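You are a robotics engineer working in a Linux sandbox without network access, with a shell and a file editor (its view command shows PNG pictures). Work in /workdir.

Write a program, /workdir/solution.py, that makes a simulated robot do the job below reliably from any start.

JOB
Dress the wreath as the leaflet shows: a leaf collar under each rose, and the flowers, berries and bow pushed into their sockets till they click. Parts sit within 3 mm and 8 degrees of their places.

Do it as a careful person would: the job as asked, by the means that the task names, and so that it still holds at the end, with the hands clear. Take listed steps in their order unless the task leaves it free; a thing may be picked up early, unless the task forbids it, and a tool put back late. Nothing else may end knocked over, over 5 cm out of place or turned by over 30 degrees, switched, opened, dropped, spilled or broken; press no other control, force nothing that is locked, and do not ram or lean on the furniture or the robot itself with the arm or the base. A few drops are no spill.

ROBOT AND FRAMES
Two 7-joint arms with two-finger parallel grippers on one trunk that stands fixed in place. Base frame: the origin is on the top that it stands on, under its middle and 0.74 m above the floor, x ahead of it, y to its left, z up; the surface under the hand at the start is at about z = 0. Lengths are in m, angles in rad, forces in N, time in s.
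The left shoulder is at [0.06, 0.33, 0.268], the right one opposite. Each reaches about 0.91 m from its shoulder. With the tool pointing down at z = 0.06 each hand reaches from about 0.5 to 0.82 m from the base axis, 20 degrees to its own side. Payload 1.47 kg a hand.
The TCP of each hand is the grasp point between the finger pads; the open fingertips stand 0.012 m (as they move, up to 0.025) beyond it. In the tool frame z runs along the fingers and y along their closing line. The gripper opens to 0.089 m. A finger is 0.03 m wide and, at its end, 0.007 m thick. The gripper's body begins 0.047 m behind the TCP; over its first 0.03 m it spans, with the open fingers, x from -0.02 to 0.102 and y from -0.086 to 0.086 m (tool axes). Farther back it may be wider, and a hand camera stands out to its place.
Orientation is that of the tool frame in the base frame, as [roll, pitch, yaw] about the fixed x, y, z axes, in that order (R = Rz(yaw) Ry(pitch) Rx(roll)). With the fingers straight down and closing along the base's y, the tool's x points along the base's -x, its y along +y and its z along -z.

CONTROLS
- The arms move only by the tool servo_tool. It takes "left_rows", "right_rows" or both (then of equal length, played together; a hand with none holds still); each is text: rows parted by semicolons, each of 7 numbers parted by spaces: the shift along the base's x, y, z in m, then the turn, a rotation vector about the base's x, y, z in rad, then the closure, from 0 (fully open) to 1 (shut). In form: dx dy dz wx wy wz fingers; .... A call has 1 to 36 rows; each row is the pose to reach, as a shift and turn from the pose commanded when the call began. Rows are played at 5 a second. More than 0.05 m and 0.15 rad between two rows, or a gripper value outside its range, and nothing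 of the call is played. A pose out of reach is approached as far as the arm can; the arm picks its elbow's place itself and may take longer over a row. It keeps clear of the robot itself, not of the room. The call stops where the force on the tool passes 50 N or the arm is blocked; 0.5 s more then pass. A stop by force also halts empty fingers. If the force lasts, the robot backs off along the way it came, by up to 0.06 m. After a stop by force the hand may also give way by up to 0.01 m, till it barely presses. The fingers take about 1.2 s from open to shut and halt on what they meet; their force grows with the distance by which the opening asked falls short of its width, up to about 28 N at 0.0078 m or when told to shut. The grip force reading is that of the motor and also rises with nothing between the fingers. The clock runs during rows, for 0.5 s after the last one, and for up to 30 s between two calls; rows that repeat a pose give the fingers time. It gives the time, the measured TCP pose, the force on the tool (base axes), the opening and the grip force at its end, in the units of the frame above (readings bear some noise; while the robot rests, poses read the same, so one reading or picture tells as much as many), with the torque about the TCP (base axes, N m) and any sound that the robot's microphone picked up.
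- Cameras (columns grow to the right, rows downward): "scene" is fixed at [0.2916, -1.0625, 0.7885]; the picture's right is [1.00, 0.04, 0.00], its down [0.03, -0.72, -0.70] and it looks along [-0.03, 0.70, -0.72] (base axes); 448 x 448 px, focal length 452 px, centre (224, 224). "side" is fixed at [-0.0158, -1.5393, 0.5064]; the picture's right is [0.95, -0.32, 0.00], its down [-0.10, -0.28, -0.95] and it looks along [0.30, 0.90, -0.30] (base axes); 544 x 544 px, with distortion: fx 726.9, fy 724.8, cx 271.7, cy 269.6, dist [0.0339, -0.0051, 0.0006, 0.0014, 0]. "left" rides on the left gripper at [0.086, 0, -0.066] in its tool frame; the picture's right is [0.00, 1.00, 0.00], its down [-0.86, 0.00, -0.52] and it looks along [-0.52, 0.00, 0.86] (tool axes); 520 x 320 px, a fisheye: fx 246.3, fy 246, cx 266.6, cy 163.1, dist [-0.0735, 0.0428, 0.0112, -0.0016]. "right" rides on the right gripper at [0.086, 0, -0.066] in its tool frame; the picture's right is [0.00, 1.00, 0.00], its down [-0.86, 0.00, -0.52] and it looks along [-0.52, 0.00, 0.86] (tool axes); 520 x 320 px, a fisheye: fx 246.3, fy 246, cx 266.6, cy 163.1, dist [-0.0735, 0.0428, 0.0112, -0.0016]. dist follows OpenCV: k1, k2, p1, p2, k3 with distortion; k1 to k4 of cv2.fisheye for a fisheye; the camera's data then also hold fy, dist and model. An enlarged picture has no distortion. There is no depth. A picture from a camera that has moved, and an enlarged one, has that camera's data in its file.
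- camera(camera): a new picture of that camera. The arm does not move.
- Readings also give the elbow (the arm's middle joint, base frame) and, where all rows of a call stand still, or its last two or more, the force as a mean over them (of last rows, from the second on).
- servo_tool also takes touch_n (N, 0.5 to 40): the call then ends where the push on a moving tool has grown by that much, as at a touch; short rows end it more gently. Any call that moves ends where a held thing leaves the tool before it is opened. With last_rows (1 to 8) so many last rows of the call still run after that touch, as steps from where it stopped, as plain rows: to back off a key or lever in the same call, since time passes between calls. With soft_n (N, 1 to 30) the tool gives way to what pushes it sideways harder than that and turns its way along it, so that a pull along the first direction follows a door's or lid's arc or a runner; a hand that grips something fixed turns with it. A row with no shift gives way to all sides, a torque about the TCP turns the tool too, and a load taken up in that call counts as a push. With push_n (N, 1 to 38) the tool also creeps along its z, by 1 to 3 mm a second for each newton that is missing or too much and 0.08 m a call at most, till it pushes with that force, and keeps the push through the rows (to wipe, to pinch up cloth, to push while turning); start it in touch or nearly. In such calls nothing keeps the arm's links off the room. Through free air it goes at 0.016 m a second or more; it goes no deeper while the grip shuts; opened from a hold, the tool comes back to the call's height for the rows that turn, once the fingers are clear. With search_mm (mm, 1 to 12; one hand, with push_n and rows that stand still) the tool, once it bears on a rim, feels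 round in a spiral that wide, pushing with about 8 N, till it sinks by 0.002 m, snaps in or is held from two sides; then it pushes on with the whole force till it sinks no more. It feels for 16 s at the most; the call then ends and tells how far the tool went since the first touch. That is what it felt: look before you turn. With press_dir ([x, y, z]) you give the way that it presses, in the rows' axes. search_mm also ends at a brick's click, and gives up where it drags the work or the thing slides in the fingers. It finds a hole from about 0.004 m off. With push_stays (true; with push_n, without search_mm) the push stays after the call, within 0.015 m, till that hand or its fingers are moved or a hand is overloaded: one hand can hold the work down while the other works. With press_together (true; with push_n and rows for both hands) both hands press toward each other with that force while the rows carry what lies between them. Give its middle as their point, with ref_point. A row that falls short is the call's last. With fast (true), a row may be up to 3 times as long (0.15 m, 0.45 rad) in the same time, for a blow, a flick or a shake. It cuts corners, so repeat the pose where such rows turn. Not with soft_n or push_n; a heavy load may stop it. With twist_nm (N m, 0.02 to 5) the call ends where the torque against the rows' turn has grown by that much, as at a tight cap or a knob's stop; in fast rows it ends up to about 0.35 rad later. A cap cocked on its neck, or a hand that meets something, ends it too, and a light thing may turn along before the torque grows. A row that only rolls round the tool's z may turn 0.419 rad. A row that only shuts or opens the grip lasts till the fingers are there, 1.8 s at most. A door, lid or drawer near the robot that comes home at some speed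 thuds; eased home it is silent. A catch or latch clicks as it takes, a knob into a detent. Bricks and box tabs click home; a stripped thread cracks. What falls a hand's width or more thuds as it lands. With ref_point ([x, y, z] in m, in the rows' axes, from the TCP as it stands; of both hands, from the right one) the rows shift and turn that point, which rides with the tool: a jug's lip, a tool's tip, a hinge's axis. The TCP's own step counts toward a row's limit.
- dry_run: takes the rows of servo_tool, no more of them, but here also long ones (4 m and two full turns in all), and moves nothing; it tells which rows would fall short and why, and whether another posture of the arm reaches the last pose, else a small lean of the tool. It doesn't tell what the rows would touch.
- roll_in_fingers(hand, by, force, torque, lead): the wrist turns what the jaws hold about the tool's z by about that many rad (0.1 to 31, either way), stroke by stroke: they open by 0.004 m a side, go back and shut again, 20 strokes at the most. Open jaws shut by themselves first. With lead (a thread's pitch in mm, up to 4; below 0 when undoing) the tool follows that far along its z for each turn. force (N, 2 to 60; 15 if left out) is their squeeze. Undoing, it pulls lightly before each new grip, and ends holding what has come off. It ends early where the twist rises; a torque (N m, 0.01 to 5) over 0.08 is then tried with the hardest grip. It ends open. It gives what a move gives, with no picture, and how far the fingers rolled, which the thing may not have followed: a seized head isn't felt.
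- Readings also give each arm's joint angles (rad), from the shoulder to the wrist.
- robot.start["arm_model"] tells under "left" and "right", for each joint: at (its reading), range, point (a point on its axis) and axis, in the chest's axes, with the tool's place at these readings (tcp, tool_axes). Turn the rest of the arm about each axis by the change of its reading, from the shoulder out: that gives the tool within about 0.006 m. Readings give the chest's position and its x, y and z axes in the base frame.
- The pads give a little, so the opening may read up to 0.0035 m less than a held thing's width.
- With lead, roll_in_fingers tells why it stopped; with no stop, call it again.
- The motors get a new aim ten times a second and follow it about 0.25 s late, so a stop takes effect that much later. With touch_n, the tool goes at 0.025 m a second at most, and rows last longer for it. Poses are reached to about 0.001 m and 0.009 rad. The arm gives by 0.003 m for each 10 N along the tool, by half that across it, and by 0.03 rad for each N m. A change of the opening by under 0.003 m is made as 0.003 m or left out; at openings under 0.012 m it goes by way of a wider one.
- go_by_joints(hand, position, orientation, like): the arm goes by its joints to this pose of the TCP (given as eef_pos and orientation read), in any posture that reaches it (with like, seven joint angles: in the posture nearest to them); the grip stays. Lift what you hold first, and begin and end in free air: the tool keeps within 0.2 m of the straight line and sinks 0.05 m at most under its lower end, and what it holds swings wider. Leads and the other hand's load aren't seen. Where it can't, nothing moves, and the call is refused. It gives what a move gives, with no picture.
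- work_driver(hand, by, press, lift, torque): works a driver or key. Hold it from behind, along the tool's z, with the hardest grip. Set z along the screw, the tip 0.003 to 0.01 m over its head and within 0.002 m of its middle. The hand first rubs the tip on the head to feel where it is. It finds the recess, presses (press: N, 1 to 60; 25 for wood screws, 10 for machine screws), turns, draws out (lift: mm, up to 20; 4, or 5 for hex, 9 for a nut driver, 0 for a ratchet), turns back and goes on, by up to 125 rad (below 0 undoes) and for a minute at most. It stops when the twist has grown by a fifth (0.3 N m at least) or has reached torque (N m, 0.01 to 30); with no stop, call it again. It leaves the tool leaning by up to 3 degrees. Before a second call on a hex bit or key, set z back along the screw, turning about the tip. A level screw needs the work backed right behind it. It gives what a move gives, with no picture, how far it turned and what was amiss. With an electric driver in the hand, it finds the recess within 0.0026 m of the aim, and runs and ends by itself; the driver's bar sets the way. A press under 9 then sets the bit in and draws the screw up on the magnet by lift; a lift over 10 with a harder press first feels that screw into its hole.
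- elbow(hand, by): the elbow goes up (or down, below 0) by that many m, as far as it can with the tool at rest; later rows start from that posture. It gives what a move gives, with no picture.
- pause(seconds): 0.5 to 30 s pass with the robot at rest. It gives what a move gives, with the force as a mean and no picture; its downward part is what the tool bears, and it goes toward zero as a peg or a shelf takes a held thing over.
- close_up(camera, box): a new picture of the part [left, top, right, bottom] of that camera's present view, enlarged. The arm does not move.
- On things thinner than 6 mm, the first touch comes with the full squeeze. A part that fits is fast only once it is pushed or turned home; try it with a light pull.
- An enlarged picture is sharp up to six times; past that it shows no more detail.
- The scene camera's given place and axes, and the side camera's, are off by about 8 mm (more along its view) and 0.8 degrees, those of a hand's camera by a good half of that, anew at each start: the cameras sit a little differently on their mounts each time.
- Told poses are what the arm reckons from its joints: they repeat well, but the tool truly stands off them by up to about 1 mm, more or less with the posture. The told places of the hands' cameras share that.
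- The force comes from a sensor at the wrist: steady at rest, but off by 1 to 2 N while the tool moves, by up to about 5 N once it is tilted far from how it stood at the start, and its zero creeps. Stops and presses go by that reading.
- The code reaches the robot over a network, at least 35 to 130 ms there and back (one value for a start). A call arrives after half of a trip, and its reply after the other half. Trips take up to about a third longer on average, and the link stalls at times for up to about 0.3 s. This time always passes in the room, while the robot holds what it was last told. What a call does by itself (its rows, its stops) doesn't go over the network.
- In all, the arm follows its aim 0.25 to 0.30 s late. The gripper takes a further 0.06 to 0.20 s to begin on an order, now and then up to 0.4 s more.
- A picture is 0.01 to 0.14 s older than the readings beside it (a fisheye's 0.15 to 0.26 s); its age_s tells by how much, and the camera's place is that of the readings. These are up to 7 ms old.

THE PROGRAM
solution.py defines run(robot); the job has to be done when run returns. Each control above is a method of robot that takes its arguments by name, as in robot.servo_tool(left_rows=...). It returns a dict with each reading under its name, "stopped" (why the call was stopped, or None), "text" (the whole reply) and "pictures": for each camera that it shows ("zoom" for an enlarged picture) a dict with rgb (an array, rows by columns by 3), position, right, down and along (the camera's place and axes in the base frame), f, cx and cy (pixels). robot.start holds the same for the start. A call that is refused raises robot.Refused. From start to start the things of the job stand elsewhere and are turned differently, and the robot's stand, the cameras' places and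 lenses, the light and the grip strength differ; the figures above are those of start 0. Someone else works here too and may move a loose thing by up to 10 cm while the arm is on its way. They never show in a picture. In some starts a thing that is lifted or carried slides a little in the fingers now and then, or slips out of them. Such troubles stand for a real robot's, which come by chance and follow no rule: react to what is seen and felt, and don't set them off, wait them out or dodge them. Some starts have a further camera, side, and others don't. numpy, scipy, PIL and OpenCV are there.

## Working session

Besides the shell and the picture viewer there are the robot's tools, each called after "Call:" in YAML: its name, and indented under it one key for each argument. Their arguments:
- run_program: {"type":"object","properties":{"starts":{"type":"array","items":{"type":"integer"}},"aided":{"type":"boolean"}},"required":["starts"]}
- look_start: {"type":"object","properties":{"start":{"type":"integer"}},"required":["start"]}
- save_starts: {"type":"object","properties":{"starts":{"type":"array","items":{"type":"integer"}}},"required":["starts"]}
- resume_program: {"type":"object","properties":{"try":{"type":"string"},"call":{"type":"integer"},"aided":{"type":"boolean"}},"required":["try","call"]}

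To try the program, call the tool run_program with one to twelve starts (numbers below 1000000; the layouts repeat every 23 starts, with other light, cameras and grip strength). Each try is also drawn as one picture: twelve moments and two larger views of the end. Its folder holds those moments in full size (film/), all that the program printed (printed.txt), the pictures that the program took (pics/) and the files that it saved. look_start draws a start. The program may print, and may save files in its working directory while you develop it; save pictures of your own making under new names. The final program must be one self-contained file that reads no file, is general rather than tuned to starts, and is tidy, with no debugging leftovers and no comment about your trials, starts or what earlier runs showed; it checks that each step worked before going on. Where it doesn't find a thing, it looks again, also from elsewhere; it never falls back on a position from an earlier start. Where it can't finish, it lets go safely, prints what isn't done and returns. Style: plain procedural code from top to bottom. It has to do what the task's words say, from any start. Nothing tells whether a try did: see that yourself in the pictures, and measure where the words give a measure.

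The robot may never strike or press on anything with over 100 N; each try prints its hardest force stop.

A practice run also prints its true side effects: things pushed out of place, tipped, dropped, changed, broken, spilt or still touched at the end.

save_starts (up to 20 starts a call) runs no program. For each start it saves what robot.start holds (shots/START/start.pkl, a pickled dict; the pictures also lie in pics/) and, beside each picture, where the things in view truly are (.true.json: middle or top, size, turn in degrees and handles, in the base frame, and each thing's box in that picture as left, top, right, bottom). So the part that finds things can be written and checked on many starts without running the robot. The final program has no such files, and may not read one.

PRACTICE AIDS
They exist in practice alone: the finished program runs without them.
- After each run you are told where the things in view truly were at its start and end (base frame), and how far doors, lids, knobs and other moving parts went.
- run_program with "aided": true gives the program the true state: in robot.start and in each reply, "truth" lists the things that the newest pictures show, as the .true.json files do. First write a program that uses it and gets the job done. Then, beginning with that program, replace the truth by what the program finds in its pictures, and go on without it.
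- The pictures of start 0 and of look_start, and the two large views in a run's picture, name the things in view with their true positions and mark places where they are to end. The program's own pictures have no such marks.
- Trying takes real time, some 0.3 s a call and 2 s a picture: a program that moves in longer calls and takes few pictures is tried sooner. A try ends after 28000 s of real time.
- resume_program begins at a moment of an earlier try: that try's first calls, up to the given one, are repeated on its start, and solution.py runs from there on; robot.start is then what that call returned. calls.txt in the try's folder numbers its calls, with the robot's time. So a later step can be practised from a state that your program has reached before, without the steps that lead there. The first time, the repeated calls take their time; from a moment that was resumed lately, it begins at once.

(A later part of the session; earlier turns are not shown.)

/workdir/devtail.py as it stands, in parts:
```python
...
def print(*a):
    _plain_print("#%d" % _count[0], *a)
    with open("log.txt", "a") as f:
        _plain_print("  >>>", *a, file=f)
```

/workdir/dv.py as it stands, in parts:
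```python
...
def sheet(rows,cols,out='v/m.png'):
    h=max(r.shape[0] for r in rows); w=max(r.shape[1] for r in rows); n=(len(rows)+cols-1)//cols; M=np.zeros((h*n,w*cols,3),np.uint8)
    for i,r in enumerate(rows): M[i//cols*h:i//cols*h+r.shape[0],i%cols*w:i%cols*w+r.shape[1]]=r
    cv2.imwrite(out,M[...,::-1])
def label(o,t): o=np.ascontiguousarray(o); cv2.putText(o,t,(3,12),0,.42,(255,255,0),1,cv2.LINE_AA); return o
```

Call:
run_program:
  starts: [0,9]

```text
start 0: the program ran to its end; ended at 525 s after 343 calls; force stops 0; side effects: wr cream is still touched; picture: runs/019_start0/film.png
truly, at the start (base frame, m): leaf collar middle [0.22, 0.04, 0.016], turned -90.0 degrees; leaf collar middle [0.144, 0.173, 0.014], turned -56.0 degrees; leaf collar middle [0.389, 0.013, 0.016], turned 155.0 degrees; leaf collar middle [0.398, 0.168, 0.016], turned 100.0 degrees; leaf collar middle [0.507, 0.034, 0.016], turned -110.0 degrees; leaf collar middle [0.499, 0.148, 0.016], turned -7.0 degrees; yellow mum middle [0.19, -0.07, 0.031], turned -90.0 degrees; purple rose middle [0.553, -0.488, 0.023], turned 54.0 degrees; berry pick middle [0.407, -0.44, 0.031], turned -81.0 degrees; pink rose middle [0.403, -0.65, 0.032], turned 120.0 degrees; yellow mum middle [0.47, -0.07, 0.031], turned -90.0 degrees; cream rose middle [0.482, -0.717, 0.023], turned 105.0 degrees; berry pick middle [0.309, -0.575, 0.031], turned -82.0 degrees; cream rose middle [0.38, -0.57, 0.034], turned -90.0 degrees; yellow mum middle [0.206, -0.454, 0.029], turned -78.0 degrees; pink rose middle [0.396, -0.504, 0.032], turned -104.0 degrees
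truly, at the end (base frame, m): leaf collar middle [0.449, -0.292, 0.036], turned -94.0 degrees; leaf collar middle [0.448, -0.185, 0.036], turned -47.0 degrees; leaf collar middle [0.367, -0.363, 0.036], turned 151.0 degrees; leaf collar middle [0.261, -0.129, 0.036], turned 85.0 degrees; leaf collar middle [0.26, -0.349, 0.036], turned 98.0 degrees; leaf collar middle [0.368, -0.114, 0.036], turned -3.0 degrees; yellow mum middle [0.19, -0.07, 0.031], turned -90.0 degrees; purple rose middle [0.553, -0.488, 0.023], turned 54.0 degrees; berry pick middle [0.407, -0.44, 0.031], turned -81.0 degrees; pink rose middle [0.403, -0.65, 0.032], turned 120.0 degrees; yellow mum middle [0.47, -0.07, 0.031], turned -90.0 degrees; cream rose middle [0.187, -0.693, 0.298], turned 88.0 degrees; berry pick middle [0.309, -0.575, 0.031], turned -82.0 degrees; cream rose middle [0.289, 0.063, 0.025], turned 37.0 degrees; yellow mum middle [0.206, -0.454, 0.029], turned -78.0 degrees; pink rose middle [0.396, -0.504, 0.032], turned -104.0 degrees
width 0.0232 [-0.3, -0.3, 1.4]
#181    sight [0.4 1.6 0. ]
#184    socket 10 lean 0 room 5.1
#189    probe 0 0 height -0.9 [-0.2, -0.3, 0.2] [0.05, -0.03, 0.01]
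#191 collar in socket 10 at 298 s
#191 collar [146.3 164.7  12. ] 0deg 0.81 0
#205    look right ['collar [143.5 172.7  16.8] 11deg 1.00']
#208    grasp lean 0 askew 11 room 3.7 [1.384, 0.309, 0.021, 2.061, -0.007, 0.771, 1.328]
#210    check 0.82 [ 0.  -0.3  0. ]
#212    width 0.0232 [0.0, -0.5, 3.0]
#217    sight [0.6 1.3 0. ]
#220    socket 8 lean 12 room 4.4
#221    probe 0 0 height 0.4 [-0.1, -0.2, 0.6] [0.01, -0.02, 0.01]
#223 collar in socket 8 at 351 s
#223 cream [  98.3 -261.3   34. ] 0deg 0.58 0
#231    look right ['cream [  67.9 -293.1   -8.1] 20deg 0.51']
#231 cream [631.9 -37.2  37.3] 20deg 0.79 0
#239    look right ['cream [670.2 -34.4  34.2] 83deg 0.45', 'cream [714.4  82.1  32.5] 90deg 0.38']
#239 cream [ 378.8 -576.3   34. ] 0deg 0.81 0
#246    look right ['cream [ 378.4 -570.5   45.3] 3deg 1.08', 'pink [ 402.2 -650.7   42.9] 1deg 1.03', 'pink [ 394.5 -504.9   42.5] 1deg 0.91', 'purple [ 394.5 -503.9   42.9] 2deg 0.08', 'berry [ 307.8 -575.3   35.5] 8deg 0.94']
#249    grasp lean 0 askew 3 room 13.8 [-0.688, -0.054, 0.042, 2.466, 0.003, 0.73, 1.447]
#251    check 0.93 [ 0.  -0.2  0. ]
#257    width 0.0488 [-0.9, 0.3, 2.5]
#264    lost the cream
#264 cream [ 482.3 -708.3   34. ] 0deg 0.73 0
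#273    look right ['cream [ 481.4 -717.    33.5] 7deg 1.09', 'pink [ 401.4 -650.3   42.6] 4deg 0.89']
#276    grasp lean 0 askew 7 room 14.5 [-0.778, 0.476, 0.042, 1.778, -0.024, 0.887, -2.819]
#278    check 1.1 [1.2 0.5 0. ]
#284    width 0.0468 [-0.1, -0.4, 0.1]
#299    aside -0.75
#299    measured cream [-21.9  11.9 -22. ] 96deg 0.16 was cream [ 0.3 -0.  12.3] 173deg 0.00
#303    laid down, lean 7, height -0.7
#305 cream [329.   29.7  29.4] 0deg 1.00 0
#313    look right ['cream [348.7  17.1  29.9] 48deg 0.73', 'cream [286.5  71.5  29.3] 46deg 0.73']
#316    grasp lean 18 askew 30 room 6.8 [0.672, 0.209, 0.04, 2.189, 0.38, 0.876, -2.138]
#318    check 0.81 [-0.5  0.5  0. ]
#324    width 0.0484 [-0.2, -0.5, 0.2]
#339    aside -1.125
#339    measured cream [  8.3 -17.6 -21. ] 67deg 0.28 was cream [-0.6 -0.  12.8] 150deg 0.00
#343 Not done: cream at socket 6, cream at socket 8, pink at socket 4, pink at socket 10, purple at socket 2, purple at socket 12, bow at socket 0, berry at socket 3, berry at socket 7, berry at socket 11, mum at socket 1, mum at socket 5, mum at socket 9, mum at socket 13

start 9: the program ran to its end; ended at 617 s after 425 calls; force stops 0; side effects: wr cream is still touched; picture: runs/019_start9/film.png
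truly, at the start (base frame, m): leaf collar middle [0.151, 0.004, 0.015], turned 5.0 degrees; leaf collar middle [0.171, 0.175, 0.016], turned 70.0 degrees; leaf collar middle [0.288, 0.017, 0.016], turned -104.0 degrees; leaf collar middle [0.322, 0.234, 0.013], turned -97.0 degrees; leaf collar middle [0.46, 0.035, 0.016], turned -170.0 degrees; leaf collar middle [0.49, 0.209, 0.016], turned -106.0 degrees; yellow mum middle [0.19, -0.07, 0.031], turned -90.0 degrees; purple rose middle [0.484, -0.48, 0.032], turned 120.0 degrees; berry pick middle [0.349, -0.557, 0.031], turned 28.0 degrees; pink rose middle [0.465, -0.575, 0.034], turned -90.0 degrees; yellow mum middle [0.406, 0.186, 0.029], turned 19.0 degrees; cream rose middle [0.451, -0.677, 0.032], turned -178.0 degrees; berry pick middle [0.232, -0.659, 0.031], turned 143.0 degrees; cream rose middle [0.269, -0.561, 0.032], turned 24.0 degrees; yellow mum middle [0.188, -0.445, 0.029], turned -153.0 degrees; pink rose middle [0.362, -0.461, 0.032], turned 52.0 degrees
truly, at the end (base frame, m): leaf collar middle [0.26, -0.35, 0.036], turned -32.0 degrees; leaf collar middle [0.447, -0.294, 0.036], turned 77.0 degrees; leaf collar middle [0.367, -0.115, 0.036], turned -111.0 degrees; leaf collar middle [0.447, -0.186, 0.036], turned -64.0 degrees; leaf collar middle [0.367, -0.365, 0.036], turned -163.0 degrees; leaf collar middle [0.26, -0.13, 0.036], turned -107.0 degrees; yellow mum middle [0.19, -0.07, 0.031], turned -90.0 degrees; purple rose middle [0.484, -0.48, 0.032], turned 120.0 degrees; berry pick middle [0.349, -0.557, 0.031], turned 28.0 degrees; pink rose middle [0.465, -0.575, 0.034], turned -90.0 degrees; yellow mum middle [0.406, 0.186, 0.029], turned 19.0 degrees; cream rose middle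 [0.451, -0.677, 0.032], turned -178.0 degrees; berry pick middle [0.232, -0.659, 0.031], turned 143.0 degrees; cream rose middle [0.18, -0.69, 0.295], turned -126.0 degrees; yellow mum middle [0.188, -0.445, 0.029], turned -153.0 degrees; pink rose middle [0.362, -0.461, 0.032], turned 52.0 degrees
] [0.02, 0.03, -0.01]
#261 collar in socket 12 at 380 s
#261 collar [288.   15.6  19.4] 0deg 0.91 1
#271    look right ['mum [190.6 -70.9  39.9] 13deg 0.48', 'collar [358.3  76.   19.4] 0deg 0.97']
#271 collar [358.3  76.   19.4] 0deg 0.97 0
#277    look right ['collar [358.5  75.6  19.7] 1deg 0.90']
#280    grasp lean 1 askew 0 room 6.5 [0.946, 0.284, -0.014, 2.091, 0.017, 0.764, 1.937]
#282    check 0.88 [ 0.  -0.3  0. ]
#288    width 0.024 [-0.2, 0.4, 0.0]
#292    sight [0.1 0.  0. ]
#295    socket 10 lean 0 room 5.2
#300    probe 0 0 height -0.6 [-0.2, 0.6, -0.1] [-0.11, -0.03, -0.01]
#302 collar in socket 10 at 440 s
#302 cream [ 109.5 -265.8   34. ] 0deg 0.58 0
#310    look right ['cream [ 1.030e+02 -3.125e+02  2.000e-01] 90deg 0.53']
#310 cream [666.   11.7  34. ] 0deg 0.75 0
#311 cream [ 267.  -564.3   34. ] 0deg 0.85 0
#319    look right ['cream [ 269.5 -561.8   44.5] 4deg 1.07', 'cream [ 167.6 -539.7    8.2] 143deg 0.32', 'pink [ 362.8 -460.3   42.7] 2deg 0.67', 'berry [ 233.  -659.5   37.5] 3deg 0.98', 'berry [ 296.  -640.2   39.9] 11deg 0.97', 'berry [ 349.5 -557.    37.3] 3deg 0.99']
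#322    grasp lean 0 askew 4 room 8.7 [-0.794, -0.351, -0.045, 2.756, -0.021, 0.735, -2.395]
#324    check 1.11 [-0.5  1.2  0. ]
#330    width 0.0483 [0.0, 0.5, -0.1]
#344    aside 0.125
#344    measured cream [  0.3 -18.2 -13.4] 148deg 0.20 was cream [-0.3  0.  13. ] 176deg 0.00
#348    laid down, lean 4, height 0.4
#350 cream [329.1  29.7  29.8] 0deg 1.00 0
#357    look right ['cream [316.6  47.8  30.3] 49deg 0.70']
#360    grasp lean 19 askew 30 room 7.0 [1.093, 0.309, 0.04, 2.03, -0.323, 1.028, -0.731]
#362    check 1.07 [ 0.7 -0.8  0. ]
#368    width 0.0472 [0.2, 0.6, -0.6]
#382    aside 0.125
#382    measured cream [ 1.6 -5.9 10.9] 157deg 0.14 was cream [ 0.2  0.  12.9] 150deg 0.00
#386    laid down, lean 30, height -2.1
#388 cream [329.1  29.7  29.8] 0deg 1.00 0
#396    look right ['cream [327.4  31.6  43. ] 1deg 1.02']
#399    grasp lean 0 askew 1 room 24.0 [0.815, 0.103, 0.117, 2.283, -0.017, 0.754, -1.147]
#401    check 0.91 [0.7 0.8 0. ]
#407    width 0.0483 [-0.2, 0.6, 0.1]
#421    aside -0.125
#421    measured cream [ 1.   6.3 -6.4] 92deg 0.21 was cream [ 0.1 -0.  13.1] 178deg 0.00
#425 Not done: cream at socket 6, cream at socket 8, pink at socket 4, pink at socket 10, purple at socket 2, purple at socket 12, bow at socket 0, berry at socket 3, berry at socket 7, berry at socket 11, mum at socket 1, mum at socket 5, mum at socket 9, mum at socket 13
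```

```bash
cd /workdir; grep -n "measure>snap" runs/019_start0/log.txt runs/019_start9/log.txt | cut -c1-120; ls runs/019_start0/pics | tail -42 | tr '\n' ' '; cat mont.py; sed -n '/#259 /,/#266 /p' runs/019_start0/log.txt | cut -c1-260
```

```text
runs/019_start0/log.txt:631:#263 409.7 do_step>fit_to_wreath>measure>snap close_up {'camera': 'left', 'box': [226, 191, 
runs/019_start0/log.txt:700:#291 451.4 do_step>fit_to_wreath>measure>snap close_up {'camera': 'left', 'box': [226, 191, 
runs/019_start0/log.txt:705:#294 455.0 do_step>fit_to_wreath>measure>snap close_up {'camera': 'left', 'box': [226, 191, 
runs/019_start0/log.txt:710:#297 459.7 do_step>fit_to_wreath>measure>snap close_up {'camera': 'left', 'box': [339, 198, 
runs/019_start0/log.txt:713:#299 462.4 do_step>fit_to_wreath>measure>snap close_up {'camera': 'left', 'box': [339, 198, 
runs/019_start0/log.txt:791:#329 502.2 do_step>fit_to_wreath>measure>snap close_up {'camera': 'left', 'box': [226, 191, 
runs/019_start0/log.txt:796:#332 505.8 do_step>fit_to_wreath>measure>snap close_up {'camera': 'left', 'box': [226, 191, 
runs/019_start0/log.txt:803:#336 510.6 do_step>fit_to_wreath>measure>snap close_up {'camera': 'left', 'box': [225, 191, 
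runs/019_start0/log.txt:808:#339 514.2 do_step>fit_to_wreath>measure>snap close_up {'camera': 'left', 'box': [225, 190, 
runs/019_start9/log.txt:830:#336 490.2 do_step>fit_to_wreath>measure>snap close_up {'camera': 'left', 'box': [226, 190, 
runs/019_start9/log.txt:835:#339 494.7 do_step>fit_to_wreath>measure>snap close_up {'camera': 'left', 'box': [226, 190, 
runs/019_start9/log.txt:840:#342 499.4 do_step>fit_to_wreath>measure>snap close_up {'camera': 'left', 'box': [339, 199, 
runs/019_start9/log.txt:843:#344 502.1 do_step>fit_to_wreath>measure>snap close_up {'camera': 'left', 'box': [339, 199, 
runs/019_start9/log.txt:920:#374 543.5 do_step>fit_to_wreath>measure>snap close_up {'camera': 'left', 'box': [225, 190, 
runs/019_start9/log.txt:925:#377 547.2 do_step>fit_to_wreath>measure>snap close_up {'camera': 'left', 'box': [225, 190, 
runs/019_start9/log.txt:930:#380 552.1 do_step>fit_to_wreath>measure>snap close_up {'camera': 'left', 'box': [339, 198, 
runs/019_start9/log.txt:933:#382 554.8 do_step>fit_to_wreath>measure>snap close_up {'camera': 'left', 'box': [339, 198, 
runs/019_start9/log.txt:1013:#413 597.0 do_step>fit_to_wreath>measure>snap close_up {'camera': 'left', 'box': [226, 190,
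runs/019_start9/log.txt:1018:#416 600.7 do_step>fit_to_wreath>measure>snap close_up {'camera': 'left', 'box': [226, 190,
runs/019_start9/log.txt:1023:#419 605.4 do_step>fit_to_wreath>measure>snap close_up {'camera': 'left', 'box': [339, 198,
runs/019_start9/log.txt:1026:#421 608.0 do_step>fit_to_wreath>measure>snap close_up {'camera': 'left', 'box': [339, 198,
281_zoom.json 281_zoom.png 283_zoom.json 283_zoom.png 285_zoom.json 285_zoom.png 291_zoom.json 291_zoom.png 304_zoom.json 304_zoom.png 310_zoom.json 310_zoom.png 312_zoom.json 312_zoom.png 314_zoom.json 314_zoom.png 320_zoom.json 320_zoom.png 333_zoom.json 333_zoom.png 336_zoom.json 336_zoom.png 340_zoom.json 340_zoom.png 342_zoom.json 342_zoom.png 352_zoom.json 352_zoom.png 355_zoom.json 355_zoom.png 357_zoom.json 357_zoom.png 362_zoom.json 362_zoom.png 373_zoom.json 373_zoom.png 377_zoom.json 377_zoom.png 381_zoom.json 381_zoom.png 384_zoom.json 384_zoom.png import sys
from PIL import Image, ImageDraw
def mont(files,out,cols=3,size=None,label=True):
    ims=[Image.open(f).convert('RGB') for f in files]
    if size: ims=[im.resize((size,int(size*im.height/im.width)),Image.LANCZOS) for im in ims]
    w=max(i.width for i in ims);h=max(i.height for i in ims)
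    rows=(len(ims)+cols-1)//cols
    W=Image.new('RGB',(w*min(cols,len(ims)),h*rows))
    for i,im in enumerate(ims):
        W.paste(im,((i%cols)*w,(i//cols)*h))
        if label: ImageDraw.Draw(W).text(((i%cols)*w+3,(i//cols)*h+3),files[i].split('/')[-1],fill=(255,255,0))
    W.save(out)
if __name__=='__main__':
    mont(sys.argv[4:],sys.argv[1],int(sys.argv[2]),int(sys.argv[3]) or None)
#259 403.6 do_step>fit_to_wreath>measure>travel>go go_by_joints {'hand': 'left', 'position': [0.407, 0.186, 0.196], 'orientation': [3.142, 0.38, 0.871], 'like': [0.205, -0.15, 0.0, 2.296, 0.357, 1.205, 0.912]}
    left pos [0.407, 0.1863, 0.1961] rpy [3.142, 0.379, 0.871] F [-0.4, 0.1, -0.1] T [-0.02, -0.05, 0.02] w 0.0884 q [0.234, -0.143, -0.03, 2.293, 0.353, 1.199, 0.913]
#260 404.8 do_step>fit_to_wreath>measure>travel servo_tool {'right_rows': '2 rows, last 0.00000 0.00000 0.04986 0.00000 0.00000 0.00000 1.00000'}
    right pos [0.3784, -0.5708, 0.1384] rpy [3.138, 0.007, -2.094] F [0.1, -0.3, -0.2] T [0.05, 0.02, 0.0] w 0.0488 q [-0.675, -0.101, 0.026, 2.431, 0.012, 0.817, 1.436]
    | right joints allow a turn about the tool's z of: [1.571, -4.538]
#261 407.5 do_step>fit_to_wreath>measure>travel>go go_by_joints {'hand': 'right', 'position': [0.481, -0.25, 0.141], 'orientation': [3.138, 0.003, -1.736], 'like': [0.173, -0.016, 0.013, 2.328, 0.006, 0.832, 1.918]}
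    right pos [0.4807, -0.2515, 0.1405] rpy [3.135, 0.005, -1.738] F [0.2, -0.2, 0.0] T [0.04, 0.02, 0.01] w 0.0488 q [-0.25, -0.016, 0.429, 2.327, 0.019, 0.834, 1.908]
#262 409.7 do_step>fit_to_wreath>measure>travel>go go_by_joints {'hand': 'right', 'position': [0.299, 0.059, 0.141], 'orientation': [-3.142, 0.0, -1.379], 'like': [1.02, 0.069, 0.0, 2.225, -0.0, 0.848, 2.399]}
    right pos [0.2987, 0.0582, 0.1408] rpy [3.14, 0.0, -1.384] F [-0.1, -0.3, -0.5] T [0.05, 0.0, 0.0] w 0.0488 q [0.892, 0.068, 0.129, 2.227, -0.01, 0.846, 2.41]
#263 409.7 do_step>fit_to_wreath>measure>snap close_up {'camera': 'left', 'box': [226, 191, 306, 271]}
#264 411.9 do_step>fit_to_wreath>measure>travel>go go_by_joints {'hand': 'right', 'position': [0.286, 0.038, 0.191], 'orientation': [-3.142, -0.0, 0.121], 'like': [1.02, -0.082, 0.0, 2.243, -0.0, 0.98, 0.899]}
    right pos [0.2916, 0.0456, 0.1747] rpy [-3.136, 0.0, -0.407] F [-0.1, 0.0, 0.2] T [0.02, -0.02, 0.0] w 0.014 q [0.853, -0.033, 0.162, 2.241, 0.009, 0.93, 1.419]
    | heard: thud
    | stopped (right hand): the held thing left the tool; the commanded pose is now the measured one
  >>>    lost the cream
  >>> cream [ 482.3 -708.3   34. ] 0deg 0.73 0
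#265 414.9 do_step>look>views_of>grip>shift servo_tool {'right_rows': '2 rows, last 0.00000 0.00000 0.00000 0.00000 0.00000 0.00000 0.00000'}
    right pos [0.2912, 0.0461, 0.1738] rpy [-3.14, 0.002, -0.406] F [-0.1, -0.4, 0.0] T [0.06, -0.01, 0.01] w 0.0888 q [0.855, -0.03, 0.162, 2.239, 0.009, 0.93, 1.421]
    | right joints allow a turn about the tool's z of: [1.571, -4.363]
#266 417.6 do_step>look>views_of>travel>go go_by_joints {'hand': 'right', 'position': [0.559, -0.28, 0.193], 'orientation': [-3.137, 0.014, -1.252], 'like': [0.017, 0.137, 0.081, 1.981, 0.004, 1.022, 1.347]}
```

```bash
cd /workdir && python mont.py v/m.png 4 380 runs/019_start0/pics/{333,336,340,342,373,377,381,384}_zoom.png $(ls runs/019_start9/pics/*zoom.png | tail -4)
```

```text
(no output)
```

View /workdir/v/m.png

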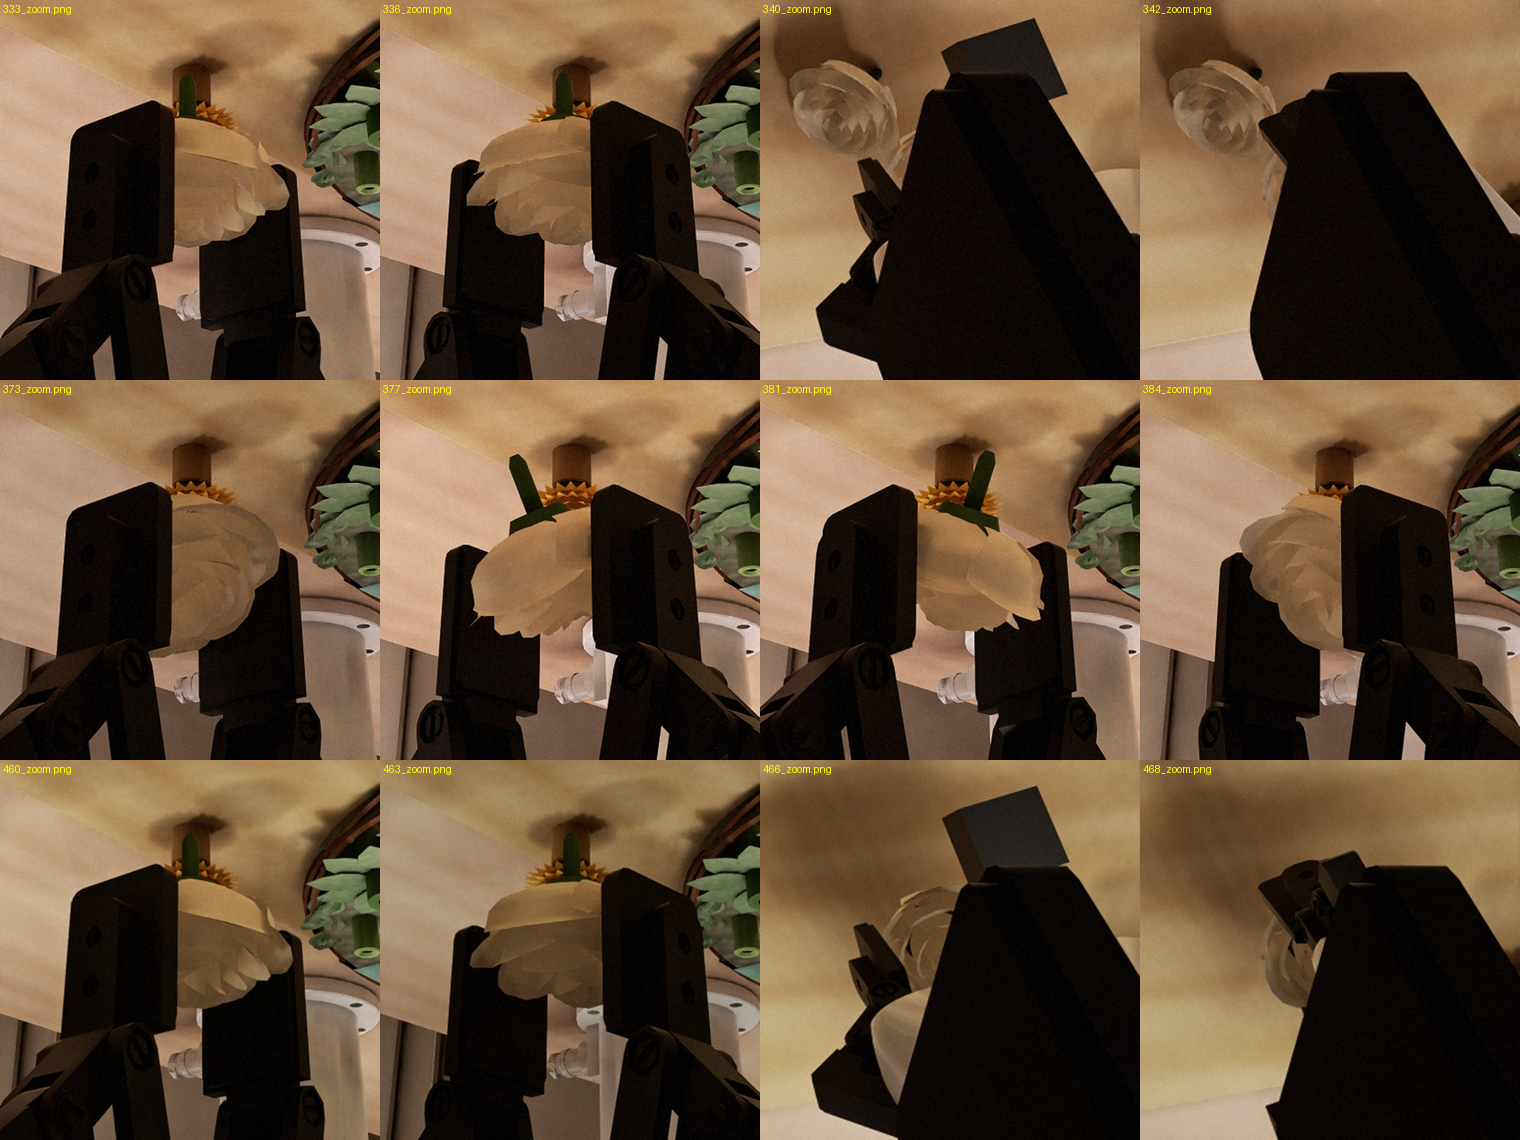

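```bash
cd /workdir && python - <<'E'
from dv import *
rows=[]
for s in range(23):
    P=pickle.load(open(f'shots/{s}/start.pkl','rb'))['pictures']; p=P['scene']
    print(s,np.round(p['position'],2),np.round(p['along'],2),round(p['f']),p['rgb'].shape[:2],p.get('model'),'side' in P)
    rows.append(label(cv2.resize(p['rgb'],(250,250),interpolation=cv2.INTER_AREA),str(s)))
sheet(rows,6)
E
```

```text
0 [ 0.29 -1.06  0.79] [-0.03  0.7  -0.72] 452 (448, 448) None True
1 [0.63 0.33 1.02] [-0.29 -0.43 -0.86] 382 (448, 448) None True
2 [ 0.48 -0.93  0.88] [-0.26  0.53 -0.8 ] 400 (448, 448) None True
3 [ 0.41 -1.02  1.28] [-0.1   0.49 -0.87] 585 (448, 448) None True
4 [ 0.62 -1.02  1.24] [-0.23  0.49 -0.84] 570 (448, 448) None True
5 [ 0.56 -1.13  1.18] [-0.23  0.55 -0.8 ] 574 (448, 448) None True
6 [ 0.53 -1.03  0.73] [-0.33  0.65 -0.69] 398 (448, 448) None True
7 [-0.12 -1.33  0.87] [ 0.32  0.76 -0.57] 615 (448, 448) None True
8 [ 0.51 -0.81  0.98] [-0.28  0.39 -0.88] 363 (448, 448) None True
9 [ 0.6  -0.92  0.82] [-0.38  0.53 -0.76] 368 (448, 448) None True
10 [ 0.57 -1.02  1.24] [-0.22  0.49 -0.84] 568 (448, 448) None True
11 [ 0.45 -0.92  0.95] [-0.15  0.53 -0.84] 415 (448, 448) None True
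12 [ 0.49 -0.92  0.91] [-0.26  0.51 -0.82] 403 (448, 448) None True
13 [ 0.57 -1.08  0.72] [-0.34  0.66 -0.67] 430 (448, 448) None True
14 [ 0.53 -1.02  0.82] [-0.28  0.6  -0.75] 409 (448, 448) None True
15 [ 0.38 -1.07  0.75] [-0.17  0.71 -0.69] 455 (448, 448) None True
16 [ 0.59 -0.76  1.05] [-0.22  0.38 -0.9 ] 396 (448, 448) None True
17 [ 0.56 -0.8   0.97] [-0.26  0.38 -0.89] 379 (448, 448) None True
18 [ 0.41 -0.8   1.  ] [-0.15  0.44 -0.89] 415 (448, 448) None True
19 [ 0.62 -0.96  0.77] [-0.41  0.55 -0.73] 362 (448, 448) None True
20 [ 0.46 -0.93  0.87] [-0.23  0.55 -0.8 ] 414 (448, 448) None True
21 [-0.07 -0.94  0.83] [ 0.32  0.59 -0.74] 370 (448, 448) None True
22 [ 0.56 -0.84  0.99] [-0.29  0.41 -0.86] 388 (448, 448) None True
```

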